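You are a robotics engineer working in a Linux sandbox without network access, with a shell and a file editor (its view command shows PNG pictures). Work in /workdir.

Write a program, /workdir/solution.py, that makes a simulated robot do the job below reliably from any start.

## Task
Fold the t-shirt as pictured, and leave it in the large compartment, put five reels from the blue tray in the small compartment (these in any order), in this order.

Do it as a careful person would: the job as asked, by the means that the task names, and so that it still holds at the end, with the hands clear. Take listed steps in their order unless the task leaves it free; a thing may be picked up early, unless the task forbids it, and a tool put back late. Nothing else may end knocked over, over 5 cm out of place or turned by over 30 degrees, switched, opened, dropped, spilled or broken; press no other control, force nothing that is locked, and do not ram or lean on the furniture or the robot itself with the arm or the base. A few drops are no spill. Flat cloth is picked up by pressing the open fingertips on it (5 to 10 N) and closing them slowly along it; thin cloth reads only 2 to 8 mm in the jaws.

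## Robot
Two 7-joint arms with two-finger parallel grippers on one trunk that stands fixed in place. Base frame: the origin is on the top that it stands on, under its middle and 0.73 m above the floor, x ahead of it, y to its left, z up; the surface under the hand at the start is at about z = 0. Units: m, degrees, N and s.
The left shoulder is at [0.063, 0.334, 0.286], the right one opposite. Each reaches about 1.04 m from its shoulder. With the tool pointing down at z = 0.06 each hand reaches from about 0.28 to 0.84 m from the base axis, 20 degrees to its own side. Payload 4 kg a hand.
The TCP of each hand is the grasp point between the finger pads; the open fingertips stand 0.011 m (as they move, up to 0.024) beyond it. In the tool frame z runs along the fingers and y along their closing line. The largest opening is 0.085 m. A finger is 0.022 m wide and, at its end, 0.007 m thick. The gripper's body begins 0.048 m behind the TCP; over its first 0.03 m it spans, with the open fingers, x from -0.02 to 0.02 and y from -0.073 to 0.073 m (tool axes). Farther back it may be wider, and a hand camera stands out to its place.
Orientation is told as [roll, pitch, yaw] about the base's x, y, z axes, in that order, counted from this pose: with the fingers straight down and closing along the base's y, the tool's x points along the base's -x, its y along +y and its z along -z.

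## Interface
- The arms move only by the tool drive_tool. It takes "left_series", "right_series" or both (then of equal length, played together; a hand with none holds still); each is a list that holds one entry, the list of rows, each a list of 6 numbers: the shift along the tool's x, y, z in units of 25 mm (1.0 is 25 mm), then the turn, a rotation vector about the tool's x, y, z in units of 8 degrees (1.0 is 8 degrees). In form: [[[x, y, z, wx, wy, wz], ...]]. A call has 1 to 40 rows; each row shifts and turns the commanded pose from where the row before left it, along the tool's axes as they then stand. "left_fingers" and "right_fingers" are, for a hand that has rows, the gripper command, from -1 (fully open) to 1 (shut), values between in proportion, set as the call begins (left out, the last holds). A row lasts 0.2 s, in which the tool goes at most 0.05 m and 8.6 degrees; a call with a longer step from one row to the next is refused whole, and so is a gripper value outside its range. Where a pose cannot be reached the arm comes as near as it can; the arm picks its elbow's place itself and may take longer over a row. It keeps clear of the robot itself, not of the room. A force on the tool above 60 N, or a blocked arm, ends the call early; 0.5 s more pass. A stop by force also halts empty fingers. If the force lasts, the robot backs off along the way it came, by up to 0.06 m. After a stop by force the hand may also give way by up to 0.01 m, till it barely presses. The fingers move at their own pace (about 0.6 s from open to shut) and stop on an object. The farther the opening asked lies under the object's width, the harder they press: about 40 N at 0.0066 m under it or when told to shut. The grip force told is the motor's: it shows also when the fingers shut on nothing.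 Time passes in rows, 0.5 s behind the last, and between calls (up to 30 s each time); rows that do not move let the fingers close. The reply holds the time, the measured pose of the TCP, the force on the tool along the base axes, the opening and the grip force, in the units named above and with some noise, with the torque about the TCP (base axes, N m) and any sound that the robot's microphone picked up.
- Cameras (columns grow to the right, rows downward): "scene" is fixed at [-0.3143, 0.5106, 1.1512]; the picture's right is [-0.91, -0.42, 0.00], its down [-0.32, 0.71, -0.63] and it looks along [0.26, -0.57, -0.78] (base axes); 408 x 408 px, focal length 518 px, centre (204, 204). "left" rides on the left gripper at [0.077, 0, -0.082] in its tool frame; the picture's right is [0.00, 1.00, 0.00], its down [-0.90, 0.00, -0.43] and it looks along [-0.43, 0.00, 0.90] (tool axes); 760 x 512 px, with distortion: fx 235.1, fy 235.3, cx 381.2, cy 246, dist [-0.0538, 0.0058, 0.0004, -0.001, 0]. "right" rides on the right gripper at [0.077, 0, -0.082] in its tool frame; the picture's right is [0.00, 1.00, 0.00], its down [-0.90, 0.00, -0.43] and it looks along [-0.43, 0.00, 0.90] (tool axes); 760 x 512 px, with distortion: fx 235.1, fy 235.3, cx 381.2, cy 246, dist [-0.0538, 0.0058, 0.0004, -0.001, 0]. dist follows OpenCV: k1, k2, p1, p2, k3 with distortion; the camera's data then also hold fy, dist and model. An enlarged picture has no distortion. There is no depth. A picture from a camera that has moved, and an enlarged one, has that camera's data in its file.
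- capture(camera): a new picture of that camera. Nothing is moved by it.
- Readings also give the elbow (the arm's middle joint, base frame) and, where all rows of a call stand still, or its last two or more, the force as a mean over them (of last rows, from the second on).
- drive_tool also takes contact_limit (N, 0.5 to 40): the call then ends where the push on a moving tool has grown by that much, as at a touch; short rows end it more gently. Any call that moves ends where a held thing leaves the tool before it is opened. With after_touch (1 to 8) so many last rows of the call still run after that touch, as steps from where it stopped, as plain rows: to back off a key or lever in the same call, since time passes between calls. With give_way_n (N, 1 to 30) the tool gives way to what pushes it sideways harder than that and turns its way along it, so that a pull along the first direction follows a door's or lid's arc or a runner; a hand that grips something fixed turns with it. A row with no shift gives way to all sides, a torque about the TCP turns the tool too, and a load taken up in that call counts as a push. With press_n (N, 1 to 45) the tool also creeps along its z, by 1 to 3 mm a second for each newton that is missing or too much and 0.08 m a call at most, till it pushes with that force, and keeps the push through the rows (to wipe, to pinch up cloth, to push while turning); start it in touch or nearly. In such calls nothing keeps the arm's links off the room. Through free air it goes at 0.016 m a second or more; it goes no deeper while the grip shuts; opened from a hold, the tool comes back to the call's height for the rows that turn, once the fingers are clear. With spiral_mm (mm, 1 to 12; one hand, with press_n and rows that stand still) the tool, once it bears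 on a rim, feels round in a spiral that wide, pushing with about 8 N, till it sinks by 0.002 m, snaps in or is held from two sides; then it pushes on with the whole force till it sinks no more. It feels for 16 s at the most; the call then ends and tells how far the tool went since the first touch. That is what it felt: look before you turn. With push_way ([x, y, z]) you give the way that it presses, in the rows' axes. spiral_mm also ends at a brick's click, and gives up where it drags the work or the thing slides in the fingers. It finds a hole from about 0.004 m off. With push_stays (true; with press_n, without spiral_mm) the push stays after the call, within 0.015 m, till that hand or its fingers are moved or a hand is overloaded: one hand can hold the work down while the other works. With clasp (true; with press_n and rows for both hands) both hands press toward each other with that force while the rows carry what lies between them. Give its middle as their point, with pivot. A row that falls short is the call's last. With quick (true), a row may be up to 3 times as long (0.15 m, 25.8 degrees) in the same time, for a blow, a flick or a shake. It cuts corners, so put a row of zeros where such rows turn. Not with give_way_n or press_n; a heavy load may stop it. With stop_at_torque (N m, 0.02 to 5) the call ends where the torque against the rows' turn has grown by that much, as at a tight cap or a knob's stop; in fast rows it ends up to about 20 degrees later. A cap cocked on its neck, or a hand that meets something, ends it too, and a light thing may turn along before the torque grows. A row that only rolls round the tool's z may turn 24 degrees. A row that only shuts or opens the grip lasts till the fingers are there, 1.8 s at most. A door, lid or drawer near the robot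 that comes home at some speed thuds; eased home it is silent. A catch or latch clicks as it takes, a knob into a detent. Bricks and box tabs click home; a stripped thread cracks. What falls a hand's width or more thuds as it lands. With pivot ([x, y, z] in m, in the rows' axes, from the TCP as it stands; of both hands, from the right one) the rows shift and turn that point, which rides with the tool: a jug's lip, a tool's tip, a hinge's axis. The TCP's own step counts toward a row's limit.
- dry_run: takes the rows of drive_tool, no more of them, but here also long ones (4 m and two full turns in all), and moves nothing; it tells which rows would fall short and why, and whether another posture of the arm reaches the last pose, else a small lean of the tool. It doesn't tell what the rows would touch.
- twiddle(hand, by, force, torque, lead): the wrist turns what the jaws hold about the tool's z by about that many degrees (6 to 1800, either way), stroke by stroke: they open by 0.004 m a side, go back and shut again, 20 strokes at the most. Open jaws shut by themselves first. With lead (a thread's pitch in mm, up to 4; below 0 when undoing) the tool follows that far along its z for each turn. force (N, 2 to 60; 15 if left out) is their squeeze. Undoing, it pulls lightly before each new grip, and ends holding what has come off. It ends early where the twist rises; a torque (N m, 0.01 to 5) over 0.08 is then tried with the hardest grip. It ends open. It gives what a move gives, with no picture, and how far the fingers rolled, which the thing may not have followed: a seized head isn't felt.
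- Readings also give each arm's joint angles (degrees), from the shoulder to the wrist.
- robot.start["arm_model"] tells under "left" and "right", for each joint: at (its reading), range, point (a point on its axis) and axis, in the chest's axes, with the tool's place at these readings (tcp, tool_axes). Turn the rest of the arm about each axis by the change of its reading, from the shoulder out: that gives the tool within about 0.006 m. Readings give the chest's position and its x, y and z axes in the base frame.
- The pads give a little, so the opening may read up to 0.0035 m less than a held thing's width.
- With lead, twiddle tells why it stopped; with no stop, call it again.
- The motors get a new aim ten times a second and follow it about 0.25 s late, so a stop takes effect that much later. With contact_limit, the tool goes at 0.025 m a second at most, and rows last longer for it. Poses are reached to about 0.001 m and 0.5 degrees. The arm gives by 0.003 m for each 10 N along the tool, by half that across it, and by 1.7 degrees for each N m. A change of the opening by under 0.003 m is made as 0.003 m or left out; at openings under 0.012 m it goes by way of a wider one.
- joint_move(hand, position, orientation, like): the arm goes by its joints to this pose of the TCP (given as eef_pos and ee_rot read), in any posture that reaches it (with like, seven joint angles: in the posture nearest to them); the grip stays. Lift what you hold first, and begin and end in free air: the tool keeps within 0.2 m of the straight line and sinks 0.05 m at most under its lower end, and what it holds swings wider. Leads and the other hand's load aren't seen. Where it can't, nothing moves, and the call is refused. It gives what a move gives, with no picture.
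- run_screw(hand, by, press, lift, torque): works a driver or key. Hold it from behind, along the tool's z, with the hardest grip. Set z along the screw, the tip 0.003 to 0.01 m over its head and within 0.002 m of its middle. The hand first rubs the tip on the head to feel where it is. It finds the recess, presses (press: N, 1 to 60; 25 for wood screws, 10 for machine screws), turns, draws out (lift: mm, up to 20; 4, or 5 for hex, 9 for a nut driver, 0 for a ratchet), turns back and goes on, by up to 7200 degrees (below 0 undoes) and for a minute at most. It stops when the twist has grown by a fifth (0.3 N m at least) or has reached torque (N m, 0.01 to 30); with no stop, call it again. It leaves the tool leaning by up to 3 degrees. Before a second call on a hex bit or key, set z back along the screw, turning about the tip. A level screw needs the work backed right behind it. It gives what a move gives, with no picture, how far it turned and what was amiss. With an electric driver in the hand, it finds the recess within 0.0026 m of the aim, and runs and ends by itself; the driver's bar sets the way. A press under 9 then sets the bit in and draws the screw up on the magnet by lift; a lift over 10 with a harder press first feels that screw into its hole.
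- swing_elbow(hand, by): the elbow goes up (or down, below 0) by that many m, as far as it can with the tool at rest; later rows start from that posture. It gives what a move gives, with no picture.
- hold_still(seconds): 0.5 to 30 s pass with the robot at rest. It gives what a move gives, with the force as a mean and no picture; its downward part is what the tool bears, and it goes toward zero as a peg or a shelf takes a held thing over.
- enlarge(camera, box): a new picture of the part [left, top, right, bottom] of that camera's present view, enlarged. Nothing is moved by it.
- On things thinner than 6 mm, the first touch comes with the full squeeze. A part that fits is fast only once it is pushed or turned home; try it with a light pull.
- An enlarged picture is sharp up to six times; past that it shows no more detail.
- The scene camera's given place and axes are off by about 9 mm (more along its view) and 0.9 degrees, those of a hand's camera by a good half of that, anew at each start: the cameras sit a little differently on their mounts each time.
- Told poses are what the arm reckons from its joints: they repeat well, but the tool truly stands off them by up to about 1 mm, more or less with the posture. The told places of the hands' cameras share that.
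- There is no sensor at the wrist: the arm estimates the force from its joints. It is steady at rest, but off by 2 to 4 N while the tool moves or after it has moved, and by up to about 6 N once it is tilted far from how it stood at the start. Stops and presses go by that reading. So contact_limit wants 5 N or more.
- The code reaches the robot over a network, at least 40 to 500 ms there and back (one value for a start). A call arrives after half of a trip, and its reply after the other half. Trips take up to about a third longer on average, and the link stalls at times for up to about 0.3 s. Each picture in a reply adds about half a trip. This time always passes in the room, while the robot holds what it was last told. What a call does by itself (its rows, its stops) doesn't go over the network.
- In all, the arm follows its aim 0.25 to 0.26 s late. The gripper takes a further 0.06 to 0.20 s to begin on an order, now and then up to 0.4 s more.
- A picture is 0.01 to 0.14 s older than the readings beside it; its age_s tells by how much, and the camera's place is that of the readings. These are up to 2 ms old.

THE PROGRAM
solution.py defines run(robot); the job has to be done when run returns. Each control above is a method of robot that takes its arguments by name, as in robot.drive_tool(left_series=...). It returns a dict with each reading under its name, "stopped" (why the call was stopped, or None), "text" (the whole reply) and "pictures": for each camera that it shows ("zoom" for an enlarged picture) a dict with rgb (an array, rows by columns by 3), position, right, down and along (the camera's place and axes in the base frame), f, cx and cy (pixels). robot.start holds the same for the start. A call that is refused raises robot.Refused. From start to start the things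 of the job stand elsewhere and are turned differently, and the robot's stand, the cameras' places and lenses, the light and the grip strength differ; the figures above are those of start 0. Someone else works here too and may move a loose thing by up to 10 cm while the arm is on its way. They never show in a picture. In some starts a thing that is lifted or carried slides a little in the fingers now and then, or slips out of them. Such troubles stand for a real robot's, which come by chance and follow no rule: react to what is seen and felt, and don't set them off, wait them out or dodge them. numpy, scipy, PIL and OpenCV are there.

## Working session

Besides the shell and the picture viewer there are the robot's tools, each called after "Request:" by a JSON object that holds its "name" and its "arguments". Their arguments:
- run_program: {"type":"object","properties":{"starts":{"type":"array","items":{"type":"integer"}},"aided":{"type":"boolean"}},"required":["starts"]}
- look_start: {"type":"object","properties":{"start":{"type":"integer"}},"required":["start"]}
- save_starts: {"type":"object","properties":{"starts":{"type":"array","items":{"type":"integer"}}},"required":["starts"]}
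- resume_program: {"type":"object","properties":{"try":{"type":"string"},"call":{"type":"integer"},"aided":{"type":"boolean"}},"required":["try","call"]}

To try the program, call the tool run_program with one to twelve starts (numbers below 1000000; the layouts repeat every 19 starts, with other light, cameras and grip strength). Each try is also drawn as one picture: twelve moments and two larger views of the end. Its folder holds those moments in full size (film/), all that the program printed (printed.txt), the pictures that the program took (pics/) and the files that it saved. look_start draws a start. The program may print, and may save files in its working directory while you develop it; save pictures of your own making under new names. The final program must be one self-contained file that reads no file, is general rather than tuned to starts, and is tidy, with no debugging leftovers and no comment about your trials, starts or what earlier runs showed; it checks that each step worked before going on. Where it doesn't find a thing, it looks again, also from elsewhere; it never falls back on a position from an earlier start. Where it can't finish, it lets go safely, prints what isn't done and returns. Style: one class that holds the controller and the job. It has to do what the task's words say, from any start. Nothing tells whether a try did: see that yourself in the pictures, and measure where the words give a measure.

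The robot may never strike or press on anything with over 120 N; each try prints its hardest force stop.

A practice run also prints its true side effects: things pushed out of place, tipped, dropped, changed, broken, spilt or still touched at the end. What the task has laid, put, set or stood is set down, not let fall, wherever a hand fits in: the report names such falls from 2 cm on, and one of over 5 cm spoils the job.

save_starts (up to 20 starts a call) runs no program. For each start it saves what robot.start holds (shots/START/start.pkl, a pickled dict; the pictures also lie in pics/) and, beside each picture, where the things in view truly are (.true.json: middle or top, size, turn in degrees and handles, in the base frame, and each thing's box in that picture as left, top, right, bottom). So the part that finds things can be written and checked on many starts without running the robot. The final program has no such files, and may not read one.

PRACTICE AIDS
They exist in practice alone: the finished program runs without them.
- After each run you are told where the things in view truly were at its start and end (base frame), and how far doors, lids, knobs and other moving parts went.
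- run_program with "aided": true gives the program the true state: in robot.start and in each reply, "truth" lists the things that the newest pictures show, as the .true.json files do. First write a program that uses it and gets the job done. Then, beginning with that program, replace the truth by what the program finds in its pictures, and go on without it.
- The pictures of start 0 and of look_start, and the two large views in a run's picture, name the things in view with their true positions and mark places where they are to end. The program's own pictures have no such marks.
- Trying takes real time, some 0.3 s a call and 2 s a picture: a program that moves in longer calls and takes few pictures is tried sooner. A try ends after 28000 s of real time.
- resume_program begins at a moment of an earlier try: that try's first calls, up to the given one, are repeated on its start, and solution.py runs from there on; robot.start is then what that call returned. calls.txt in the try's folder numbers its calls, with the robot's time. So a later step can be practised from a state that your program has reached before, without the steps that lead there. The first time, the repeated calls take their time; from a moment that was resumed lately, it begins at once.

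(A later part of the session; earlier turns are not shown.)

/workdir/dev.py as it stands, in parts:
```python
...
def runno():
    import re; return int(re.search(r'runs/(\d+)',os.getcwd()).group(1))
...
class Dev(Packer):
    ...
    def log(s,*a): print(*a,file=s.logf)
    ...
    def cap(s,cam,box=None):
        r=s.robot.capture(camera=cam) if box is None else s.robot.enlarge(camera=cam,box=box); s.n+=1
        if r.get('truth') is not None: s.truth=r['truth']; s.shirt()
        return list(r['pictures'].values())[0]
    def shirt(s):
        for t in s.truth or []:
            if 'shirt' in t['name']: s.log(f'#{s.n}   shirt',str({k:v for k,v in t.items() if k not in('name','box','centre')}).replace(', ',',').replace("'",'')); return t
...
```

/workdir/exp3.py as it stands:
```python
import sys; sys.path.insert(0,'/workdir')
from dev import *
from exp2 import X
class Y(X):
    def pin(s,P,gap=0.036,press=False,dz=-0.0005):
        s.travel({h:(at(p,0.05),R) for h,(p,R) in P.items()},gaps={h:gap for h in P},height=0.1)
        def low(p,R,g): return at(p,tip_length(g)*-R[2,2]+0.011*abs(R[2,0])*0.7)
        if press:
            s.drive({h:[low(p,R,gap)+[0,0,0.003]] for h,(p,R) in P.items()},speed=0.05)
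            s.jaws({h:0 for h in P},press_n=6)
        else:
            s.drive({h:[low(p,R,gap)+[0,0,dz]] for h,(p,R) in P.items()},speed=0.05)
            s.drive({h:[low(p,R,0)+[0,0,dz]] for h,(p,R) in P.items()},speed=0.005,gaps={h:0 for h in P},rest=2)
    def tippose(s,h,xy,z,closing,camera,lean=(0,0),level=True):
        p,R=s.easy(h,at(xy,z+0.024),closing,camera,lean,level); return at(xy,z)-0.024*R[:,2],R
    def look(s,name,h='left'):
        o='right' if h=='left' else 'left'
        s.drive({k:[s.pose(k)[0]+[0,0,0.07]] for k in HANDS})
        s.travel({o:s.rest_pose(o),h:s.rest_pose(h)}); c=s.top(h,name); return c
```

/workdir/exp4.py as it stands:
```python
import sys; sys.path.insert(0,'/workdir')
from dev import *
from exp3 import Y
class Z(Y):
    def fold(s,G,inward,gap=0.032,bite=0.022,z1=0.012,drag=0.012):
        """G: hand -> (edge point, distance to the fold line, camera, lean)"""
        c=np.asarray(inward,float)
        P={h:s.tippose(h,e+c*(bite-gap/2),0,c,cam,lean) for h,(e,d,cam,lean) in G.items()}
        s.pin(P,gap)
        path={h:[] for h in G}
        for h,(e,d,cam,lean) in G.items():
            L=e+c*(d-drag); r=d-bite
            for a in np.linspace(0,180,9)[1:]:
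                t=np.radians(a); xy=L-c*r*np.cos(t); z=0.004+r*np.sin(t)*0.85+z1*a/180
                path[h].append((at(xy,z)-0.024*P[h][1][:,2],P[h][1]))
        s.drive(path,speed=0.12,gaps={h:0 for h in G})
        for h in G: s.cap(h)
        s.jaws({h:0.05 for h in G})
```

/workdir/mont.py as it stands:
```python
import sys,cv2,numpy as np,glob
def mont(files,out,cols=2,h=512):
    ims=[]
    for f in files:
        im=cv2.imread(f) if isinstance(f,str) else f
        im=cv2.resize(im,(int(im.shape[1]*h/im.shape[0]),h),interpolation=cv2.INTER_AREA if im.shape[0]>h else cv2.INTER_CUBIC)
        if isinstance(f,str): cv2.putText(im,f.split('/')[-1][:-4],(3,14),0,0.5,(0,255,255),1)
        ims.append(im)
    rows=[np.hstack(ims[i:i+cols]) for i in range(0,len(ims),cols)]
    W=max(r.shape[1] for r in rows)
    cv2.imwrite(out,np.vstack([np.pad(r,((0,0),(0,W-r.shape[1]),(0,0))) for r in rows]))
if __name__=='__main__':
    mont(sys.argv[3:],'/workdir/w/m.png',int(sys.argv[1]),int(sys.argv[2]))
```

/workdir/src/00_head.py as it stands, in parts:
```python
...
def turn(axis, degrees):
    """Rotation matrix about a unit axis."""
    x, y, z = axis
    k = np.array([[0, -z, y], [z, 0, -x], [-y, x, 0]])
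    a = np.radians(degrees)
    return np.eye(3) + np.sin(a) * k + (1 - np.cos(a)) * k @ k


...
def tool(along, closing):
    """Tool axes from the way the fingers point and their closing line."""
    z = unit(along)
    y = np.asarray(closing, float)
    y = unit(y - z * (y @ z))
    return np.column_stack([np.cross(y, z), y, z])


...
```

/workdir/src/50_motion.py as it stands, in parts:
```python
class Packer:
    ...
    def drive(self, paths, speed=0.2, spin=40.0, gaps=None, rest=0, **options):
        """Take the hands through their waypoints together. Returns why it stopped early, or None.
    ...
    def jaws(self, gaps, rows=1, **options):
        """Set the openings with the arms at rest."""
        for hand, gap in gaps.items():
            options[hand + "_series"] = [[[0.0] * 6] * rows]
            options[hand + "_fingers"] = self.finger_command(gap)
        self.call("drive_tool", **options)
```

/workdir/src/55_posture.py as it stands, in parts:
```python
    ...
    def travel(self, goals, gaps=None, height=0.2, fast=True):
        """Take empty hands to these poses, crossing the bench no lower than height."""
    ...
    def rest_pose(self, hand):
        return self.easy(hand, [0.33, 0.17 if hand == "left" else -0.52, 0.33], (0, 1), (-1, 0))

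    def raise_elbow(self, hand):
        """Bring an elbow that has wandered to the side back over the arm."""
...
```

View /workdir/w/m.png

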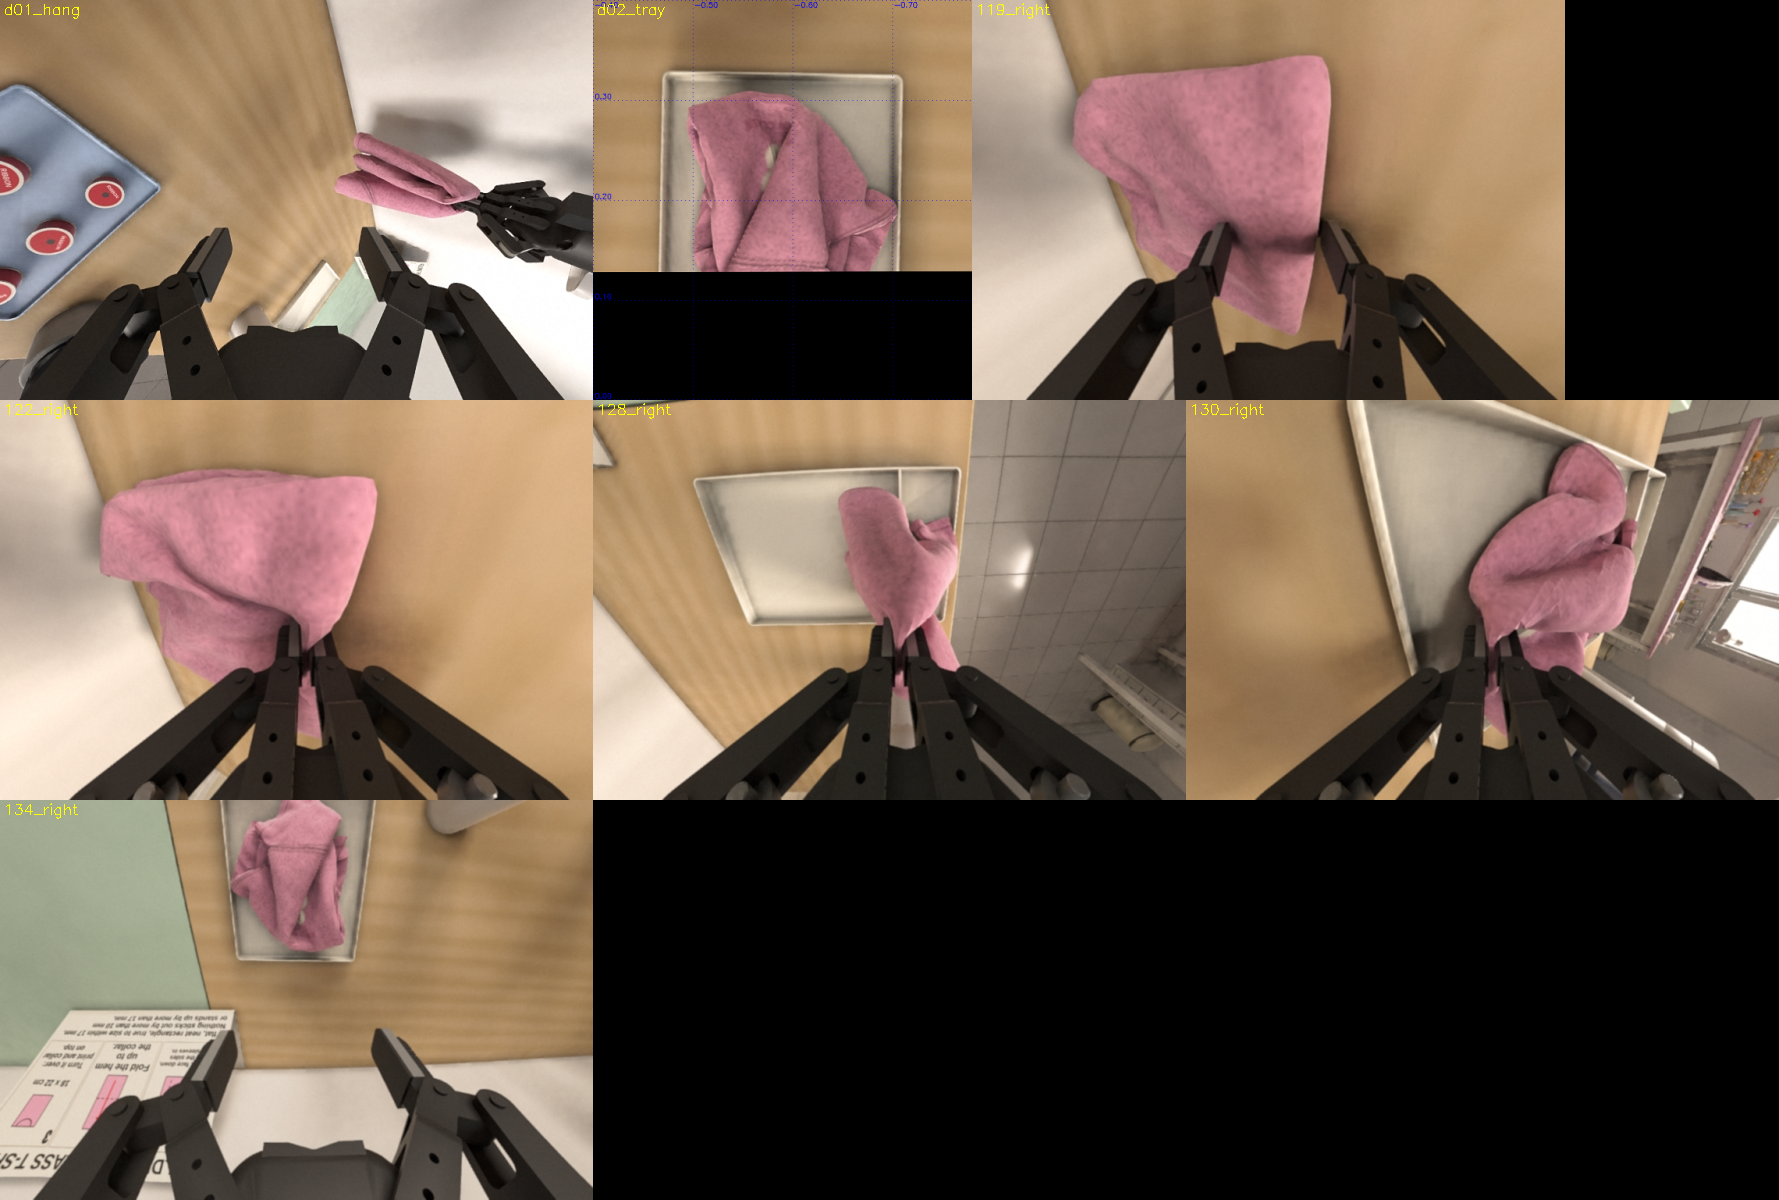

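```bash
cd /workdir; python3 mont.py 4 330 $(for s in 2 5 14 17; do ls runs/008_start$s/pics/*_left.png | tail -2 | head -1;  ls runs/008_start$s/pics/*_right.png | tail -1; done) runs/008_start{2,5,14,17}/d01*.png; for s in 2 5 14 17; do grep -A3 '^#36' runs/008_start$s/log.txt | cut -c1-330 | sed -n '1p;4p'; done
```

```text
#36 [88.9 +5.2 re82] l [0.581,0.0,0.423] [7,14,-179] F[0.0,-3.1,-0.2] g0.0032 34 q[52,37,54,41,-34,95,-17] stopped in row 20 (left hand): the force on the tool passed 
#37   shirt {corners: [[0.57,0.032,0.109],[0.565,-0.319,0.122],[0.615,-0.34,0.109],[0.609,0.037,0.099]],top_z: 0.449,own_corners: [[0.561,-0.28,0.433],[0.564,0.001,0.405],[0.569,0.026,0.108],[0.568,-0.316,0.115]],lies_open: 0.14,neck: [0.586,-0.156,0.039]}
#36 [91.9 +5.2 re68] l [0.583,0.001,0.413] [-11,5,90] F[-0.4,-0.8,-0.7] g0.002 30 q[36,37,11,35,-7,96,60] stopped in row 20 (right hand): the force on the tool passed
#37   shirt {corners: [[0.538,0.037,0.059],[0.601,-0.328,0.082],[0.634,-0.339,0.076],[0.588,0.033,0.047]],top_z: 0.419,own_corners: [[0.567,-0.292,0.409],[0.588,0.015,0.393],[0.546,0.035,0.061],[0.589,-0.308,0.07]],lies_open: 0.14,neck: [0.614,-0.162,0.003]}
#36 [92.7 +5.1 re77] l [0.586,0.002,0.416] [-11,6,90] F[-0.1,-6.4,-0.9] g0.0032 22 q[36,37,11,35,-7,95,60] stopped in row 19 (right hand): the force on the tool passed
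#37   shirt {corners: [[0.554,0.049,0.082],[0.582,-0.34,0.093],[0.604,-0.341,0.088],[0.586,0.053,0.082]],top_z: 0.432,own_corners: [[0.571,-0.293,0.42],[0.588,0.014,0.397],[0.563,0.045,0.077],[0.58,-0.307,0.087]],lies_open: 0.12,neck: [0.581,-0.161,0.019]}
#36 [97.1 +5.8 re76] l [0.586,0.003,0.413] [-11,6,90] F[3.1,-0.6,-1.6] g0.0027 42 q[35,36,11,36,-7,94,60] stopped in row 19 (right hand): the force on the tool passed
#37   shirt {corners: [[0.571,0.027,0.114],[0.61,-0.346,0.092],[0.633,-0.34,0.088],[0.617,0.036,0.062]],top_z: 0.428,own_corners: [[0.569,-0.294,0.415],[0.589,0.011,0.394],[0.59,0.022,0.06],[0.596,-0.317,0.086]],lies_open: 0.12,neck: [0.595,-0.182,0.008]}
```

View /workdir/w/m.png

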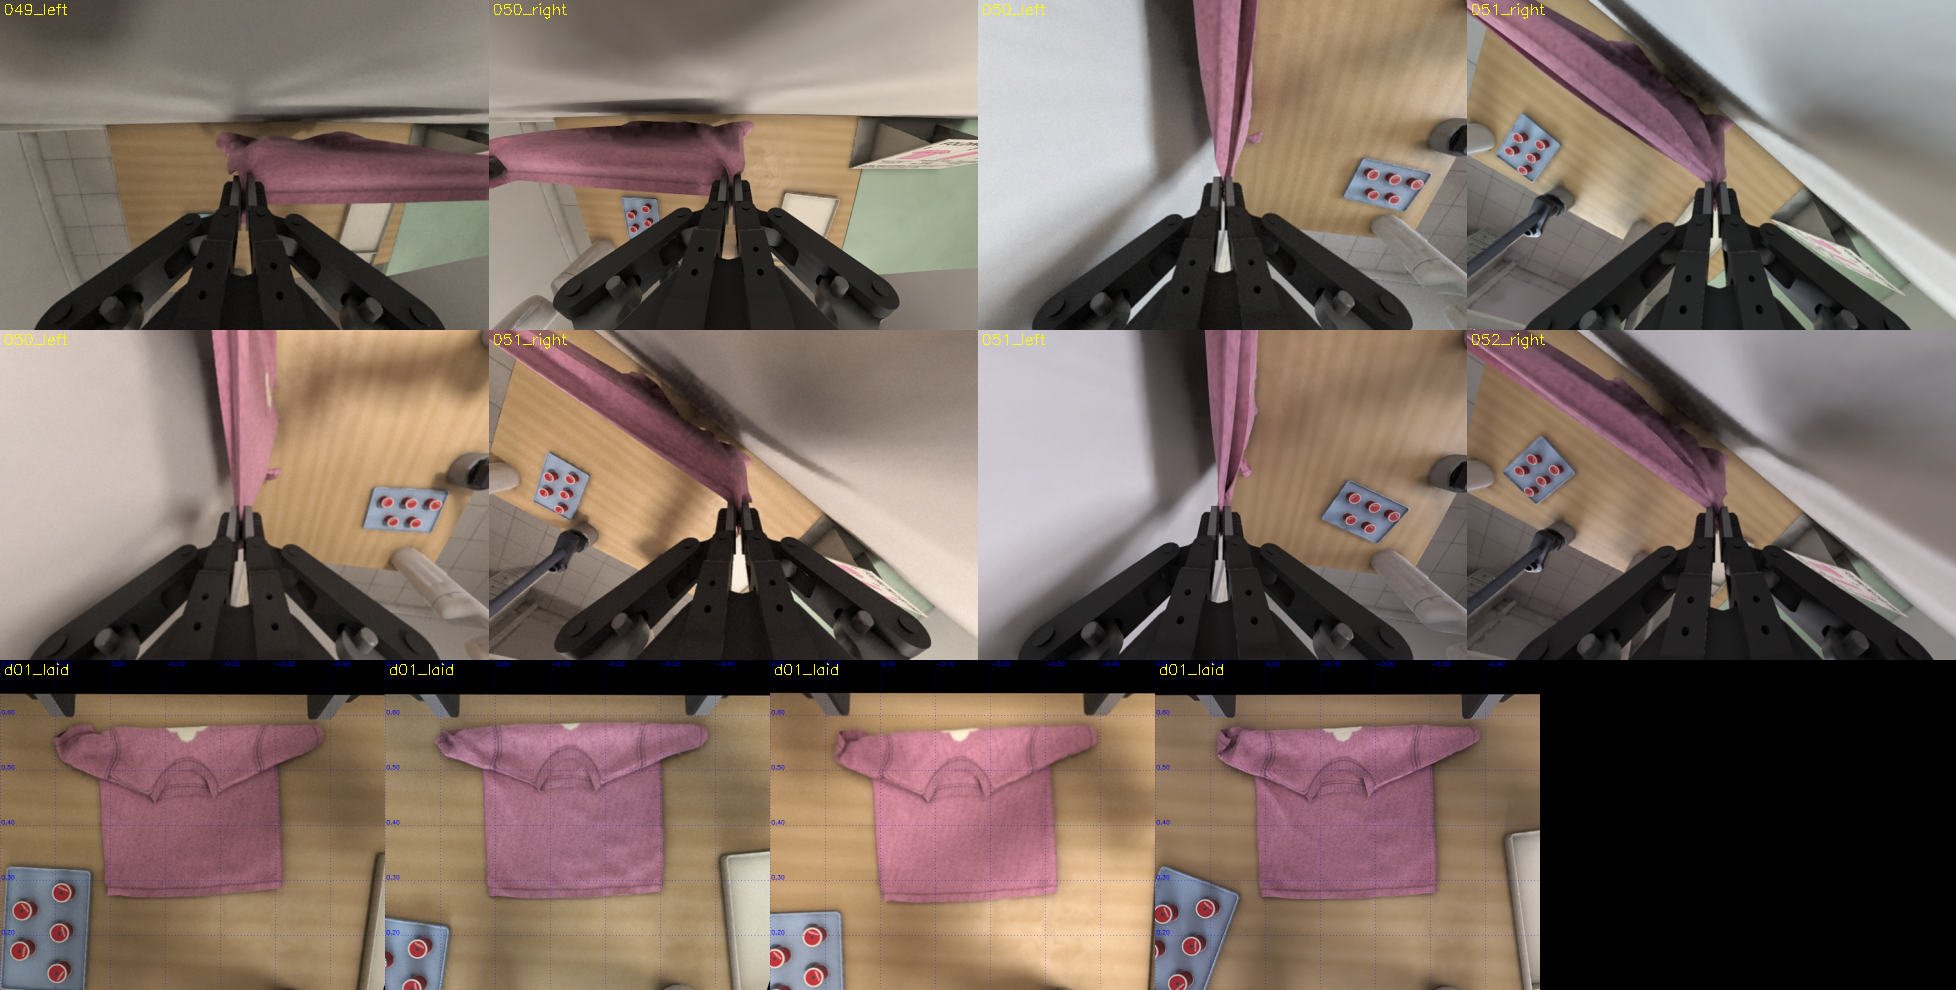

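```bash
cd /workdir; cat > exp7.py <<'E'
import sys; sys.path.insert(0,'/workdir')
from dev import *
from exp4 import Z
def run(robot):
    s=Z(robot); v=runno()%2; s.log('variant',v,time.ctime())
    s.travel({'left':s.rest_pose('left')}); s.raise_elbow('left')
    gap=0.034; bite=0.024; c=np.array([1.0,0.0]); yc=-0.142
    def RR(h,lean,t=0):
        R=tool([0,-np.sin(np.radians(lean)),-np.cos(np.radians(lean))],[1,0,0])
        if R[1,0]*SIDE[h]<0: R=R@turn(UP,180)
        return turn([0,1,0],-t)@R
    LE={'left':20,'right':20}
    def T(x,z,y=yc,t=0,half=0.068): return {h:(np.array([x,y+SIDE[h]*half,z])-0.024*RR(h,LE[h],t)[:,2],RR(h,LE[h],t)) for h in HANDS}
    def path(*L): return {h:[l[h] for l in L] for h in HANDS}
    s.pin(T(0.16+bite-gap/2,0),gap,dz=0.002)
    s.drive(path(T(0.17,0.04),T(0.19,0.15),T(0.25,0.19),T(0.31,0.195),T(0.38,0.17),T(0.45,0.11,t=-10),T(0.505,0.025,t=-20)),speed=0.2,gaps={h:0 for h in HANDS})
    for h in HANDS: s.cap(h)
    s.jaws({h:0.02 for h in HANDS})
    s.drive(path(T(0.53,0.025,t=-20),T(0.54,0.07)),speed=0.1)
    s.cap('left'); t=s.shirt(); xe=max(t['neck'][0]+0.015,np.mean([k[0] for k in t['own_corners'][:2]])); s.log('xe',xe)
    s.cap('right')
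    LE={'left':20,'right':10}
    gap,bite=((0.05,0.042),(0.07,0.06))[v]
    s.pin(T(xe-bite+gap/2,0),gap,dz=0.002)
    for h in HANDS: s.cap(h)
    s.drive(path(T(xe-0.04,0.05),T(xe-0.10,0.15),T(0.42,0.24),T(0.5,0.24),T(0.5,0.175)),speed=0.2,gaps={h:0 for h in HANDS},rest=1)
    for h in HANDS: s.cap(h)
    s.drive(path(T(0.44,0.15),T(0.36,0.085,t=15),T(0.30,0.02,t=25)),speed=0.15)
    for h in HANDS: s.cap(h)
    s.jaws({h:0.025 for h in HANDS})
    s.drive(path(T(0.265,0.022,t=25),T(0.25,0.06,t=10)),speed=0.1)
    s.look('turned')
E
cp exp7.py solution.py
```

```text
(no output)
```

Request:
{"name": "resume_program", "arguments": {"try": "010_start0", "call": 69, "aided": true}}

```text
start 0: the program ran to its end; ended at 205 s after 29 calls; force stops 0; side effects: none; picture: runs/013_start0/film.png
truly, at the start (base frame, m): pink t-shirt middle [0.192, -0.151, 0.032], its own corners (two of the hem, then the upper outer ends) [[0.113, -0.155, 0.001], [0.185, -0.146, 0.001], [0.241, -0.249, 0.001], [0.137, -0.074, 0.001]], the middle of its top edge [0.276, -0.173, 0.005], 21% lying open; reel middle [0.089, 0.185, 0.015], turned 173.0 degrees; small compartment top [0.011, -0.583, 0.004], turned -92.0 degrees; reel middle [0.053, 0.12, 0.015], turned 148.0 degrees; reel middle [0.159, 0.183, 0.015], turned -137.0 degrees; reel middle [0.192, 0.116, 0.015], turned -112.0 degrees; reel middle [0.122, 0.118, 0.015], turned -162.0 degrees; folding leaflet middle [0.509, -0.284, 0.133], turned -86.0 degrees; kit tray middle [0.148, -0.587, 0.011], turned -92.0 degrees
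truly, at the end (base frame, m): large compartment top [0.187, -0.588, 0.004], turned -92.0 degrees; pink t-shirt middle [0.414, -0.126, 0.017], its own corners (two of the hem, then the upper outer ends) [[0.291, -0.198, 0.017], [0.275, -0.103, 0.016], [0.397, -0.162, 0.014], [0.525, -0.087, 0.005]], the middle of its top edge [0.386, -0.046, 0.009], 35% lying open; reel middle [0.089, 0.185, 0.015], turned 173.0 degrees; small compartment top [0.011, -0.583, 0.004], turned -92.0 degrees; reel middle [0.053, 0.12, 0.015], turned 148.0 degrees; reel middle [0.159, 0.183, 0.015], turned -137.0 degrees; reel middle [0.192, 0.116, 0.015], turned -112.0 degrees; reel middle [0.122, 0.118, 0.015], turned -162.0 degrees; kit tray middle [0.148, -0.587, 0.011], turned -92.0 degrees
```

Request:
{"name": "resume_program", "arguments": {"try": "010_start0", "call": 69, "aided": true}}

```text
start 0: the program ran to its end; ended at 204 s after 29 calls; force stops 1, the hardest at 60 N; side effects: none; picture: runs/014_start0/film.png
truly, at the start (base frame, m): pink t-shirt middle [0.192, -0.151, 0.032], its own corners (two of the hem, then the upper outer ends) [[0.113, -0.155, 0.001], [0.185, -0.146, 0.001], [0.241, -0.249, 0.001], [0.137, -0.074, 0.001]], the middle of its top edge [0.276, -0.173, 0.005], 21% lying open; reel middle [0.089, 0.185, 0.015], turned 173.0 degrees; small compartment top [0.011, -0.583, 0.004], turned -92.0 degrees; reel middle [0.053, 0.12, 0.015], turned 148.0 degrees; reel middle [0.159, 0.183, 0.015], turned -137.0 degrees; reel middle [0.192, 0.116, 0.015], turned -112.0 degrees; reel middle [0.122, 0.118, 0.015], turned -162.0 degrees; folding leaflet middle [0.509, -0.284, 0.133], turned -86.0 degrees; kit tray middle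 [0.148, -0.587, 0.011], turned -92.0 degrees
truly, at the end (base frame, m): large compartment top [0.187, -0.588, 0.004], turned -92.0 degrees; pink t-shirt middle [0.439, -0.154, 0.016], its own corners (two of the hem, then the upper outer ends) [[0.383, -0.203, 0.041], [0.544, -0.122, 0.021], [0.452, -0.147, 0.027], [0.471, -0.205, 0.01]], the middle of its top edge [0.563, -0.151, 0.002], 29% lying open; reel middle [0.089, 0.185, 0.015], turned 173.0 degrees; small compartment top [0.011, -0.583, 0.004], turned -92.0 degrees; reel middle [0.053, 0.12, 0.015], turned 148.0 degrees; reel middle [0.159, 0.183, 0.015], turned -137.0 degrees; reel middle [0.192, 0.116, 0.015], turned -112.0 degrees; reel middle [0.122, 0.118, 0.015], turned -162.0 degrees; kit tray middle [0.148, -0.587, 0.011], turned -92.0 degrees
```

```bash
cd /workdir; for R in $(ls -d runs/* | tail -2); do cat $R/log.txt | awk '/shirt/{if(p==substr($0,8,60))next; p=substr($0,8,60)}1' | cut -c1-260; done; python3 mont.py 4 380 $(for R in $(ls -d runs/* | tail -2); do echo $R/d0*.png $(ls $R/pics/*_left.png | sort | tail -5 | head -3); done)
```

```text
variant 1 Sun Dec 27 07:14:51 2026
#1 [156.1 +2.7 re4] l [0.329,0.171,0.33] [0,0,0] F[-1.0,-0.9,0.6] g0.0853 0 q[-7,2,-39,100,1,78,148] 
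#2 [162.5 +6.4 re12] l [0.168,-0.067,0.05] [0,-20,-90] F[-1.0,-0.3,1.4] g0.0344 0 q[96,35,36,132,-96,27,-66] 
#2 [162.5 +6.4 re12] r [0.167,-0.202,0.05] [0,20,90] F[-1.2,2.1,0.5] g0.034 0 q[62,30,-3,141,20,29,-175] 
#3 [163.7 +1.2 re8] l [0.168,-0.066,0.028] [0,-20,-90] F[-1.0,-1.8,5.7] g0.0344 0 q[96,40,37,133,-105,30,-57] 
#3 [163.7 +1.2 re8] r [0.167,-0.202,0.028] [0,20,90] F[-1.4,1.2,9.1] g0.0344 1 q[67,34,3,141,17,23,-172] 
#4 [165.5 +1.8 re16] l [0.168,-0.066,0.029] [0,-20,-90] F[-1.0,-1.7,8.6] g0.0032 39 q[96,40,37,133,-106,30,-57] 
#4 [165.5 +1.8 re16] r [0.168,-0.201,0.029] [0,20,90] F[1.1,3.1,14.2] g0.0043 40 q[69,34,5,142,14,22,-168] 
#5 [170.3 +4.8 re39] l [0.508,-0.064,0.045] [-21,-18,-83] F[0.1,-0.7,2.0] g0.0032 40 q[46,64,42,66,-63,83,-90] stopped in row 14 (right hand): the arm was blocked (forearm
#5 [170.3 +4.8 re39] r [0.494,-0.2,0.047] [21,19,97] F[3.0,1.9,1.6] g0.0041 40 q[31,55,14,76,0,74,-106] stopped in row 14 (right hand): the arm was blocked (forearm
   !! ['the right forearm leant on something, up to 75 N', 'stops so far: 1']
#6   shirt {corners: [[0.332,-0.046,0.015],[0.33,-0.236,0.014],[0.529,-0.23,0.005],[0.537,-0.065,0.009]],top_z: 0.048,own_corners: [[0.495,-0.184,0.043],[0.511,-0.095,0.035],[0.429,-0.144,0.027],[0.447,-0.204,0.008]],lies_open: 0.28,neck: [0.539,-0.151,0.002]}
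#8 [171.9 +1.6 re9] l [0.508,-0.064,0.046] [-21,-18,-83] F[0.4,-0.5,1.7] g0.02 0 q[46,64,42,66,-63,83,-90] 
#8 [171.9 +1.6 re9] r [0.495,-0.2,0.047] [21,19,97] F[2.7,1.3,1.1] g0.02 0 q[31,55,14,75,0,74,-106] 
   !! ['stops so far: 1']
#9 [173.7 +1.8 re11] l [0.512,-0.065,0.046] [-21,-18,-83] F[0.8,-0.5,0.9] g0.02 0 q[46,65,42,64,-63,84,-91] stopped in row 3 (left hand): the arm was blocked (hand on s
#9 [173.7 +1.8 re11] r [0.494,-0.2,0.048] [21,19,97] F[-0.7,2.5,0.2] g0.02 0 q[31,55,15,76,0,74,-106] stopped in row 3 (left hand): the arm was blocked (hand on s
   !! ['the right forearm leant on something, up to 75 N', 'hardest press of base, trunk or arm so far: 106 N', 'stops so far: 2']
#10   shirt {corners: [[0.331,-0.047,0.015],[0.33,-0.236,0.012],[0.53,-0.23,0.005],[0.537,-0.066,0.01]],top_z: 0.048,own_corners: [[0.503,-0.185,0.04],[0.52,-0.097,0.03],[0.429,-0.144,0.027],[0.447,-0.204,0.008]],lies_open: 0.28,neck: [0.539,-0.151,0.002]}
xe 0.554
#12 [175.9 +2.2 re12] l [0.53,-0.065,0.05] [0,-20,-90] F[-0.9,0.5,1.0] g0.0704 0 q[59,60,54,84,-74,66,-74] 
#12 [175.9 +2.2 re12] r [0.529,-0.206,0.05] [0,10,90] F[-0.2,-0.2,1.6] g0.0704 0 q[30,44,15,94,-2,45,-107] 
   !! ['the left wrist leant on something, up to 21 N', 'hardest press of base, trunk or arm so far: 106 N', 'stops so far: 2']
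#13 [177.3 +1.4 re13] l [0.53,-0.066,0.024] [0,-20,-90] F[0.2,0.0,7.9] g0.0713 3 q[58,62,52,84,-76,64,-73] 
#13 [177.3 +1.4 re13] r [0.53,-0.206,0.024] [1,10,90] F[-4.7,-1.3,12.0] g0.0713 4 q[29,47,15,94,-2,43,-106] 
   !! ['hardest press of base, trunk or arm so far: 106 N', 'stops so far: 2']
#14 [180.3 +3.0 re42] l [0.531,-0.068,0.031] [1,-20,-90] F[1.0,-3.2,12.3] g0.0069 17 q[58,61,52,85,-76,63,-72] 
#14 [180.3 +3.0 re42] r [0.53,-0.204,0.032] [0,10,90] F[-5.3,-0.1,19.2] g0.0052 40 q[30,46,15,94,-2,43,-107] 
   !! ['hardest press of base, trunk or arm so far: 106 N', 'stops so far: 2']
#15   shirt {corners: [[0.361,-0.049,0.016],[0.361,-0.24,0.014],[0.555,-0.228,0.003],[0.533,-0.05,0.001]],top_z: 0.041,own_corners: [[0.532,-0.193,0.019],[0.543,-0.094,0.018],[0.458,-0.146,0.028],[0.477,-0.204,0.009]],lies_open: 0.26,neck: [0.563,-0.146,0.006]
#17 [183.5 +3.2 re39] l [0.5,-0.065,0.19] [-1,-20,-90] F[-0.8,-1.0,0.3] g0.0064 16 q[65,47,61,81,-62,76,-86] 
#17 [183.5 +3.2 re39] r [0.498,-0.206,0.189] [0,10,90] F[-2.1,1.1,0.2] g0.0052 40 q[35,29,19,92,0,62,-107] 
   !! ['hardest press of base, trunk or arm so far: 106 N', 'stops so far: 2']
#18   shirt {corners: [[0.483,-0.228,0.14],[0.5,-0.241,0.052],[0.561,-0.08,0.01],[0.482,-0.006,0.06]],top_z: 0.19,own_corners: [[0.5,-0.195,0.177],[0.511,-0.09,0.176],[0.522,-0.154,0.073],[0.525,-0.082,0.006]],lies_open: 0.13,neck: [0.512,-0.033,0.099]}
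#20 [187.8 +4.3 re39] l [0.31,-0.066,0.061] [23,-18,-97] F[1.8,-0.5,0.7] g0.006 15 q[62,34,-1,129,-41,-15,-107] 
#20 [187.8 +4.3 re39] r [0.322,-0.206,0.073] [-20,9,86] F[-2.3,1.4,1.9] g0.0048 39 q[79,28,41,145,27,4,-161] 
   !! ['hardest press of base, trunk or arm so far: 106 N', 'stops so far: 2']
#21   shirt {corners: [[0.312,-0.055,0.054],[0.328,-0.238,0.036],[0.529,-0.151,0.012],[0.525,-0.05,0.008]],top_z: 0.071,own_corners: [[0.328,-0.195,0.062],[0.327,-0.091,0.053],[0.397,-0.161,0.014],[0.526,-0.087,0.005]],lies_open: 0.29,neck: [0.383,-0.046,0.011
#22   shirt {corners: [[0.311,-0.055,0.054],[0.328,-0.238,0.036],[0.529,-0.151,0.012],[0.525,-0.05,0.009]],top_z: 0.071,own_corners: [[0.328,-0.195,0.062],[0.327,-0.091,0.053],[0.397,-0.161,0.014],[0.526,-0.087,0.005]],lies_open: 0.29,neck: [0.384,-0.046,0.011
#23 [189.3 +1.5 re8] l [0.311,-0.066,0.061] [23,-18,-98] F[2.1,-1.0,0.6] g0.0252 0 q[62,34,-2,129,-40,-15,-107] 
#23 [189.3 +1.5 re8] r [0.322,-0.206,0.073] [-20,9,86] F[-1.1,1.3,2.2] g0.0248 0 q[79,28,41,145,27,5,-161] 
   !! ['hardest press of base, trunk or arm so far: 106 N', 'stops so far: 2']
#24 [190.4 +1.1 re6] l [0.297,-0.066,0.056] [24,-19,-98] F[-0.8,-1.6,0.1] g0.0252 0 q[63,35,-3,131,-41,-19,-108] 
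#24 [190.4 +1.1 re6] r [0.319,-0.205,0.072] [-20,9,86] F[-1.3,0.9,1.9] g0.0248 0 q[78,28,39,145,39,5,-174] 
   !! ['hardest press of base, trunk or arm so far: 106 N', 'stops so far: 2']
#25 [191.7 +1.3 re6] l [0.296,-0.066,0.126] [24,-18,-98] F[-0.4,-3.0,1.9] g0.0252 0 q[88,24,28,129,-57,0,-94] 
#25 [191.7 +1.3 re6] r [0.319,-0.204,0.143] [-21,10,86] F[-0.7,0.9,0.6] g0.0248 0 q[82,11,39,139,32,27,-164] 
   !! ['hardest press of base, trunk or arm so far: 106 N', 'stops so far: 2']
#26 [198.6 +6.9 re7] l [0.33,0.17,0.33] [0,0,0] F[0.4,-0.7,0.0] g0.0252 0 q[132,-23,76,103,23,83,120] 
#26 [198.6 +6.9 re7] r [0.33,-0.52,0.329] [0,0,0] F[0.5,-0.4,1.8] g0.0248 0 q[69,-9,96,100,10,78,-155] 
   !! ['hardest press of base, trunk or arm so far: 106 N', 'stops so far: 2']
#27 [204.4 +5.8 re8] l [0.38,-0.139,0.399] [0,5,0] F[-0.4,-0.8,-0.9] g0.0848 0 q[54,44,3,23,-6,115,125] 
   !! ['hardest press of base, trunk or arm so far: 106 N', 'stops so far: 2']
#28   shirt {corners: [[0.278,-0.054,0.003],[0.294,-0.245,0.012],[0.56,-0.103,0.01],[0.505,-0.038,0.011]],top_z: 0.053,own_corners: [[0.291,-0.198,0.017],[0.275,-0.103,0.016],[0.397,-0.162,0.014],[0.525,-0.087,0.005]],lies_open: 0.35,neck: [0.386,-0.046,0.009]
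variant 0 Sun Dec 27 07:21:01 2026
#1 [156.4 +3.0 re3] l [0.331,0.17,0.331] [0,0,0] F[0.0,-1.1,1.9] g0.0853 0 q[-7,2,-39,99,2,78,147] 
#2 [163.7 +7.3 re11] l [0.166,-0.066,0.051] [0,-20,-90] F[0.5,-1.8,0.5] g0.0344 0 q[99,36,40,133,-97,29,-66] 
#2 [163.7 +7.3 re11] r [0.167,-0.202,0.05] [0,20,90] F[-1.3,0.6,0.9] g0.034 0 q[62,29,-3,141,20,28,-175] 
#3 [164.9 +1.2 re6] l [0.168,-0.066,0.028] [0,-20,-90] F[0.8,-0.3,6.5] g0.0349 1 q[98,41,40,134,-105,32,-58] 
#3 [164.9 +1.2 re6] r [0.167,-0.202,0.028] [0,20,90] F[-2.6,0.1,10.8] g0.0344 1 q[67,34,3,142,17,22,-172] 
#4 [166.7 +1.8 re13] l [0.168,-0.066,0.029] [0,-20,-90] F[3.9,-2.6,11.1] g0.0028 39 q[98,41,40,134,-105,33,-58] 
#4 [166.7 +1.8 re13] r [0.167,-0.201,0.029] [0,20,90] F[0.5,1.2,15.9] g0.0043 40 q[69,34,5,142,15,22,-170] 
#5 [170.6 +3.9 re40] l [0.507,-0.067,0.046] [-21,-18,-84] F[0.6,-0.5,2.1] g0.0028 40 q[46,64,42,66,-63,82,-90] stopped in row 14 (right hand): the force on the tool passed
#5 [170.6 +3.9 re40] r [0.503,-0.2,0.046] [22,18,97] F[-2.4,0.2,-1.1] g0.0041 40 q[30,56,14,73,0,76,-105] stopped in row 14 (right hand): the force on the tool passed
   !! ['the right forearm leant on something, up to 141 N', 'hardest press of base, trunk or arm so far: 121 N', 'stops so far: 1, the hardest at 60 N']
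#6   shirt {corners: [[0.328,-0.052,0.013],[0.332,-0.242,0.009],[0.537,-0.227,0.003],[0.537,-0.065,0.01]],top_z: 0.052,own_corners: [[0.507,-0.184,0.041],[0.503,-0.099,0.03],[0.432,-0.147,0.027],[0.451,-0.205,0.009]],lies_open: 0.28,neck: [0.542,-0.148,0.002]}
#7   shirt {corners: [[0.328,-0.052,0.013],[0.333,-0.242,0.009],[0.537,-0.227,0.003],[0.537,-0.065,0.01]],top_z: 0.052,own_corners: [[0.508,-0.184,0.04],[0.503,-0.099,0.031],[0.432,-0.147,0.027],[0.451,-0.205,0.009]],lies_open: 0.28,neck: [0.542,-0.147,0.002]}
#8 [172.1 +1.5 re10] l [0.507,-0.067,0.046] [-21,-18,-84] F[1.2,-1.4,1.5] g0.0196 0 q[46,64,42,66,-63,82,-90] 
#8 [172.1 +1.5 re10] r [0.507,-0.2,0.045] [21,18,97] F[-1.1,1.1,1.8] g0.02 0 q[30,56,14,73,0,75,-105] 
   !! ['the right forearm leant on something, up to 17 N', 'hardest press of base, trunk or arm so far: 121 N', 'stops so far: 1, the hardest at 60 N']
#9 [173.0 +0.9 re6] l [0.511,-0.066,0.045] [-21,-18,-84] F[-1.4,0.7,-0.3] g0.0196 0 q[46,64,41,65,-62,82,-90] stopped in row 2 (right hand): the arm was blocked (forearm 
#9 [173.0 +0.9 re6] r [0.505,-0.2,0.046] [22,18,97] F[-0.5,-0.2,1.0] g0.02 0 q[30,56,14,73,0,76,-105] stopped in row 2 (right hand): the arm was blocked (forearm 
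   !! ['the right forearm leant on something, up to 59 N', 'hardest press of base, trunk or arm so far: 121 N', 'stops so far: 2, the hardest at 60 N']
#10   shirt {corners: [[0.328,-0.052,0.012],[0.332,-0.242,0.009],[0.537,-0.227,0.004],[0.537,-0.065,0.01]],top_z: 0.056,own_corners: [[0.514,-0.184,0.036],[0.513,-0.095,0.027],[0.431,-0.147,0.027],[0.451,-0.205,0.009]],lies_open: 0.28,neck: [0.542,-0.148,0.002
xe 0.557
#12 [175.4 +2.4 re18] l [0.538,-0.067,0.05] [0,-20,-90] F[0.3,0.6,1.1] g0.0496 0 q[58,60,53,82,-73,66,-75] 
#12 [175.4 +2.4 re18] r [0.539,-0.205,0.049] [0,10,90] F[-0.6,-0.2,1.5] g0.05 0 q[29,45,15,92,-2,46,-106] 
   !! ['the right forearm leant on something, up to 7 N', 'hardest press of base, trunk or arm so far: 121 N', 'stops so far: 2, the hardest at 60 N']
#13 [176.7 +1.3 re22] l [0.541,-0.066,0.029] [0,-20,-90] F[-1.3,-0.1,10.0] g0.0504 2 q[56,62,51,82,-74,65,-74] 
#13 [176.7 +1.3 re22] r [0.541,-0.206,0.029] [1,10,90] F[-3.2,-1.0,11.7] g0.0508 4 q[29,47,15,92,-2,44,-106] 
   !! ['hardest press of base, trunk or arm so far: 121 N', 'stops so far: 2, the hardest at 60 N']
#14 [179.1 +2.4 re62] l [0.541,-0.068,0.032] [0,-20,-90] F[-1.2,-0.2,16.1] g0.0 32 q[57,62,51,82,-75,64,-73] 
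#14 [179.1 +2.4 re62] r [0.54,-0.205,0.032] [0,10,90] F[-3.9,-0.9,20.1] g0.002 40 q[29,47,15,92,-2,44,-106] 
   !! ['hardest press of base, trunk or arm so far: 121 N', 'stops so far: 2, the hardest at 60 N']
#15   shirt {corners: [[0.355,-0.047,0.013],[0.354,-0.237,0.009],[0.558,-0.227,0.003],[0.558,-0.061,0.001]],top_z: 0.039,own_corners: [[0.554,-0.192,0.003],[0.552,-0.097,0.009],[0.456,-0.145,0.027],[0.474,-0.202,0.009]],lies_open: 0.28,neck: [0.567,-0.147,0.00
#17 [183.1 +4.0 re60] l [0.5,-0.065,0.19] [-1,-20,-90] F[0.1,-0.8,0.2] g0.0 33 q[65,47,61,82,-62,75,-86] 
#17 [183.1 +4.0 re60] r [0.499,-0.206,0.188] [0,10,90] F[-1.0,-0.4,0.2] g0.002 40 q[35,29,20,92,0,62,-107] 
   !! ['hardest press of base, trunk or arm so far: 121 N', 'stops so far: 2, the hardest at 60 N']
#18   shirt {corners: [[0.355,-0.052,0.025],[0.362,-0.239,0.009],[0.554,-0.23,0.004],[0.555,-0.059,0.009]],top_z: 0.176,own_corners: [[0.513,-0.213,0.123],[0.546,-0.118,0.023],[0.452,-0.147,0.027],[0.471,-0.205,0.01]],lies_open: 0.27,neck: [0.563,-0.15,0.002]}
#20 [187.9 +4.8 re28] l [0.311,-0.065,0.06] [24,-19,-98] F[2.0,-1.9,0.7] g0.0 32 q[61,34,-3,130,-41,-17,-106] 
#20 [187.9 +4.8 re28] r [0.322,-0.206,0.075] [-20,10,86] F[-1.8,2.5,0.4] g0.0015 39 q[77,28,39,144,31,6,-165] 
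   !! ['hardest press of base, trunk or arm so far: 121 N', 'stops so far: 2, the hardest at 60 N']
#21   shirt {corners: [[0.325,-0.227,0.061],[0.554,-0.23,0.004],[0.56,-0.065,0.003],[0.354,-0.051,0.022]],top_z: 0.076,own_corners: [[0.372,-0.208,0.046],[0.543,-0.123,0.02],[0.451,-0.147,0.026],[0.471,-0.205,0.01]],lies_open: 0.29,neck: [0.563,-0.151,0.002]}
#23 [189.3 +1.4 re7] l [0.31,-0.065,0.06] [24,-19,-98] F[2.1,-2.5,0.2] g0.0248 0 q[61,34,-3,130,-41,-17,-106] 
#23 [189.3 +1.4 re7] r [0.322,-0.206,0.075] [-20,10,86] F[-1.4,2.7,0.2] g0.0248 0 q[78,28,39,144,31,6,-165] 
   !! ['hardest press of base, trunk or arm so far: 121 N', 'stops so far: 2, the hardest at 60 N']
#24 [190.2 +0.9 re4] l [0.297,-0.065,0.056] [24,-18,-98] F[-0.2,-1.1,0.8] g0.0248 0 q[64,35,-3,131,-43,-19,-107] 
#24 [190.2 +0.9 re4] r [0.32,-0.206,0.074] [-20,10,86] F[0.2,1.5,0.6] g0.0248 0 q[77,27,38,144,37,6,-172] 
   !! ['hardest press of base, trunk or arm so far: 121 N', 'stops so far: 2, the hardest at 60 N']
#25 [191.5 +1.3 re2] l [0.296,-0.065,0.126] [24,-18,-98] F[0.4,-3.2,0.7] g0.0248 0 q[87,24,27,129,-57,0,-93] 
#25 [191.5 +1.3 re2] r [0.32,-0.205,0.144] [-20,9,86] F[-1.0,1.5,2.1] g0.0248 0 q[81,11,38,139,31,27,-163] 
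   !! ['hardest press of base, trunk or arm so far: 121 N', 'stops so far: 2, the hardest at 60 N']
#26 [197.3 +5.8 re6] l [0.33,0.169,0.33] [0,0,0] F[1.9,-1.2,0.0] g0.0248 0 q[135,-28,74,103,27,85,114] 
#26 [197.3 +5.8 re6] r [0.331,-0.519,0.331] [0,0,0] F[-1.6,0.8,0.9] g0.0248 0 q[70,-7,100,100,7,78,-151] 
   !! ['hardest press of base, trunk or arm so far: 121 N', 'stops so far: 2, the hardest at 60 N']
#27 [203.3 +6.0 re6] l [0.382,-0.139,0.399] [0,5,0] F[0.8,-0.8,0.8] g0.0853 0 q[53,44,2,22,-5,116,125] 
   !! ['hardest press of base, trunk or arm so far: 121 N', 'stops so far: 2, the hardest at 60 N']
#28   shirt {corners: [[0.336,-0.234,0.043],[0.554,-0.23,0.004],[0.56,-0.065,0.003],[0.354,-0.051,0.022]],top_z: 0.075,own_corners: [[0.383,-0.203,0.041],[0.544,-0.122,0.021],[0.452,-0.147,0.027],[0.471,-0.205,0.01]],lies_open: 0.29,neck: [0.563,-0.151,0.002]}
```

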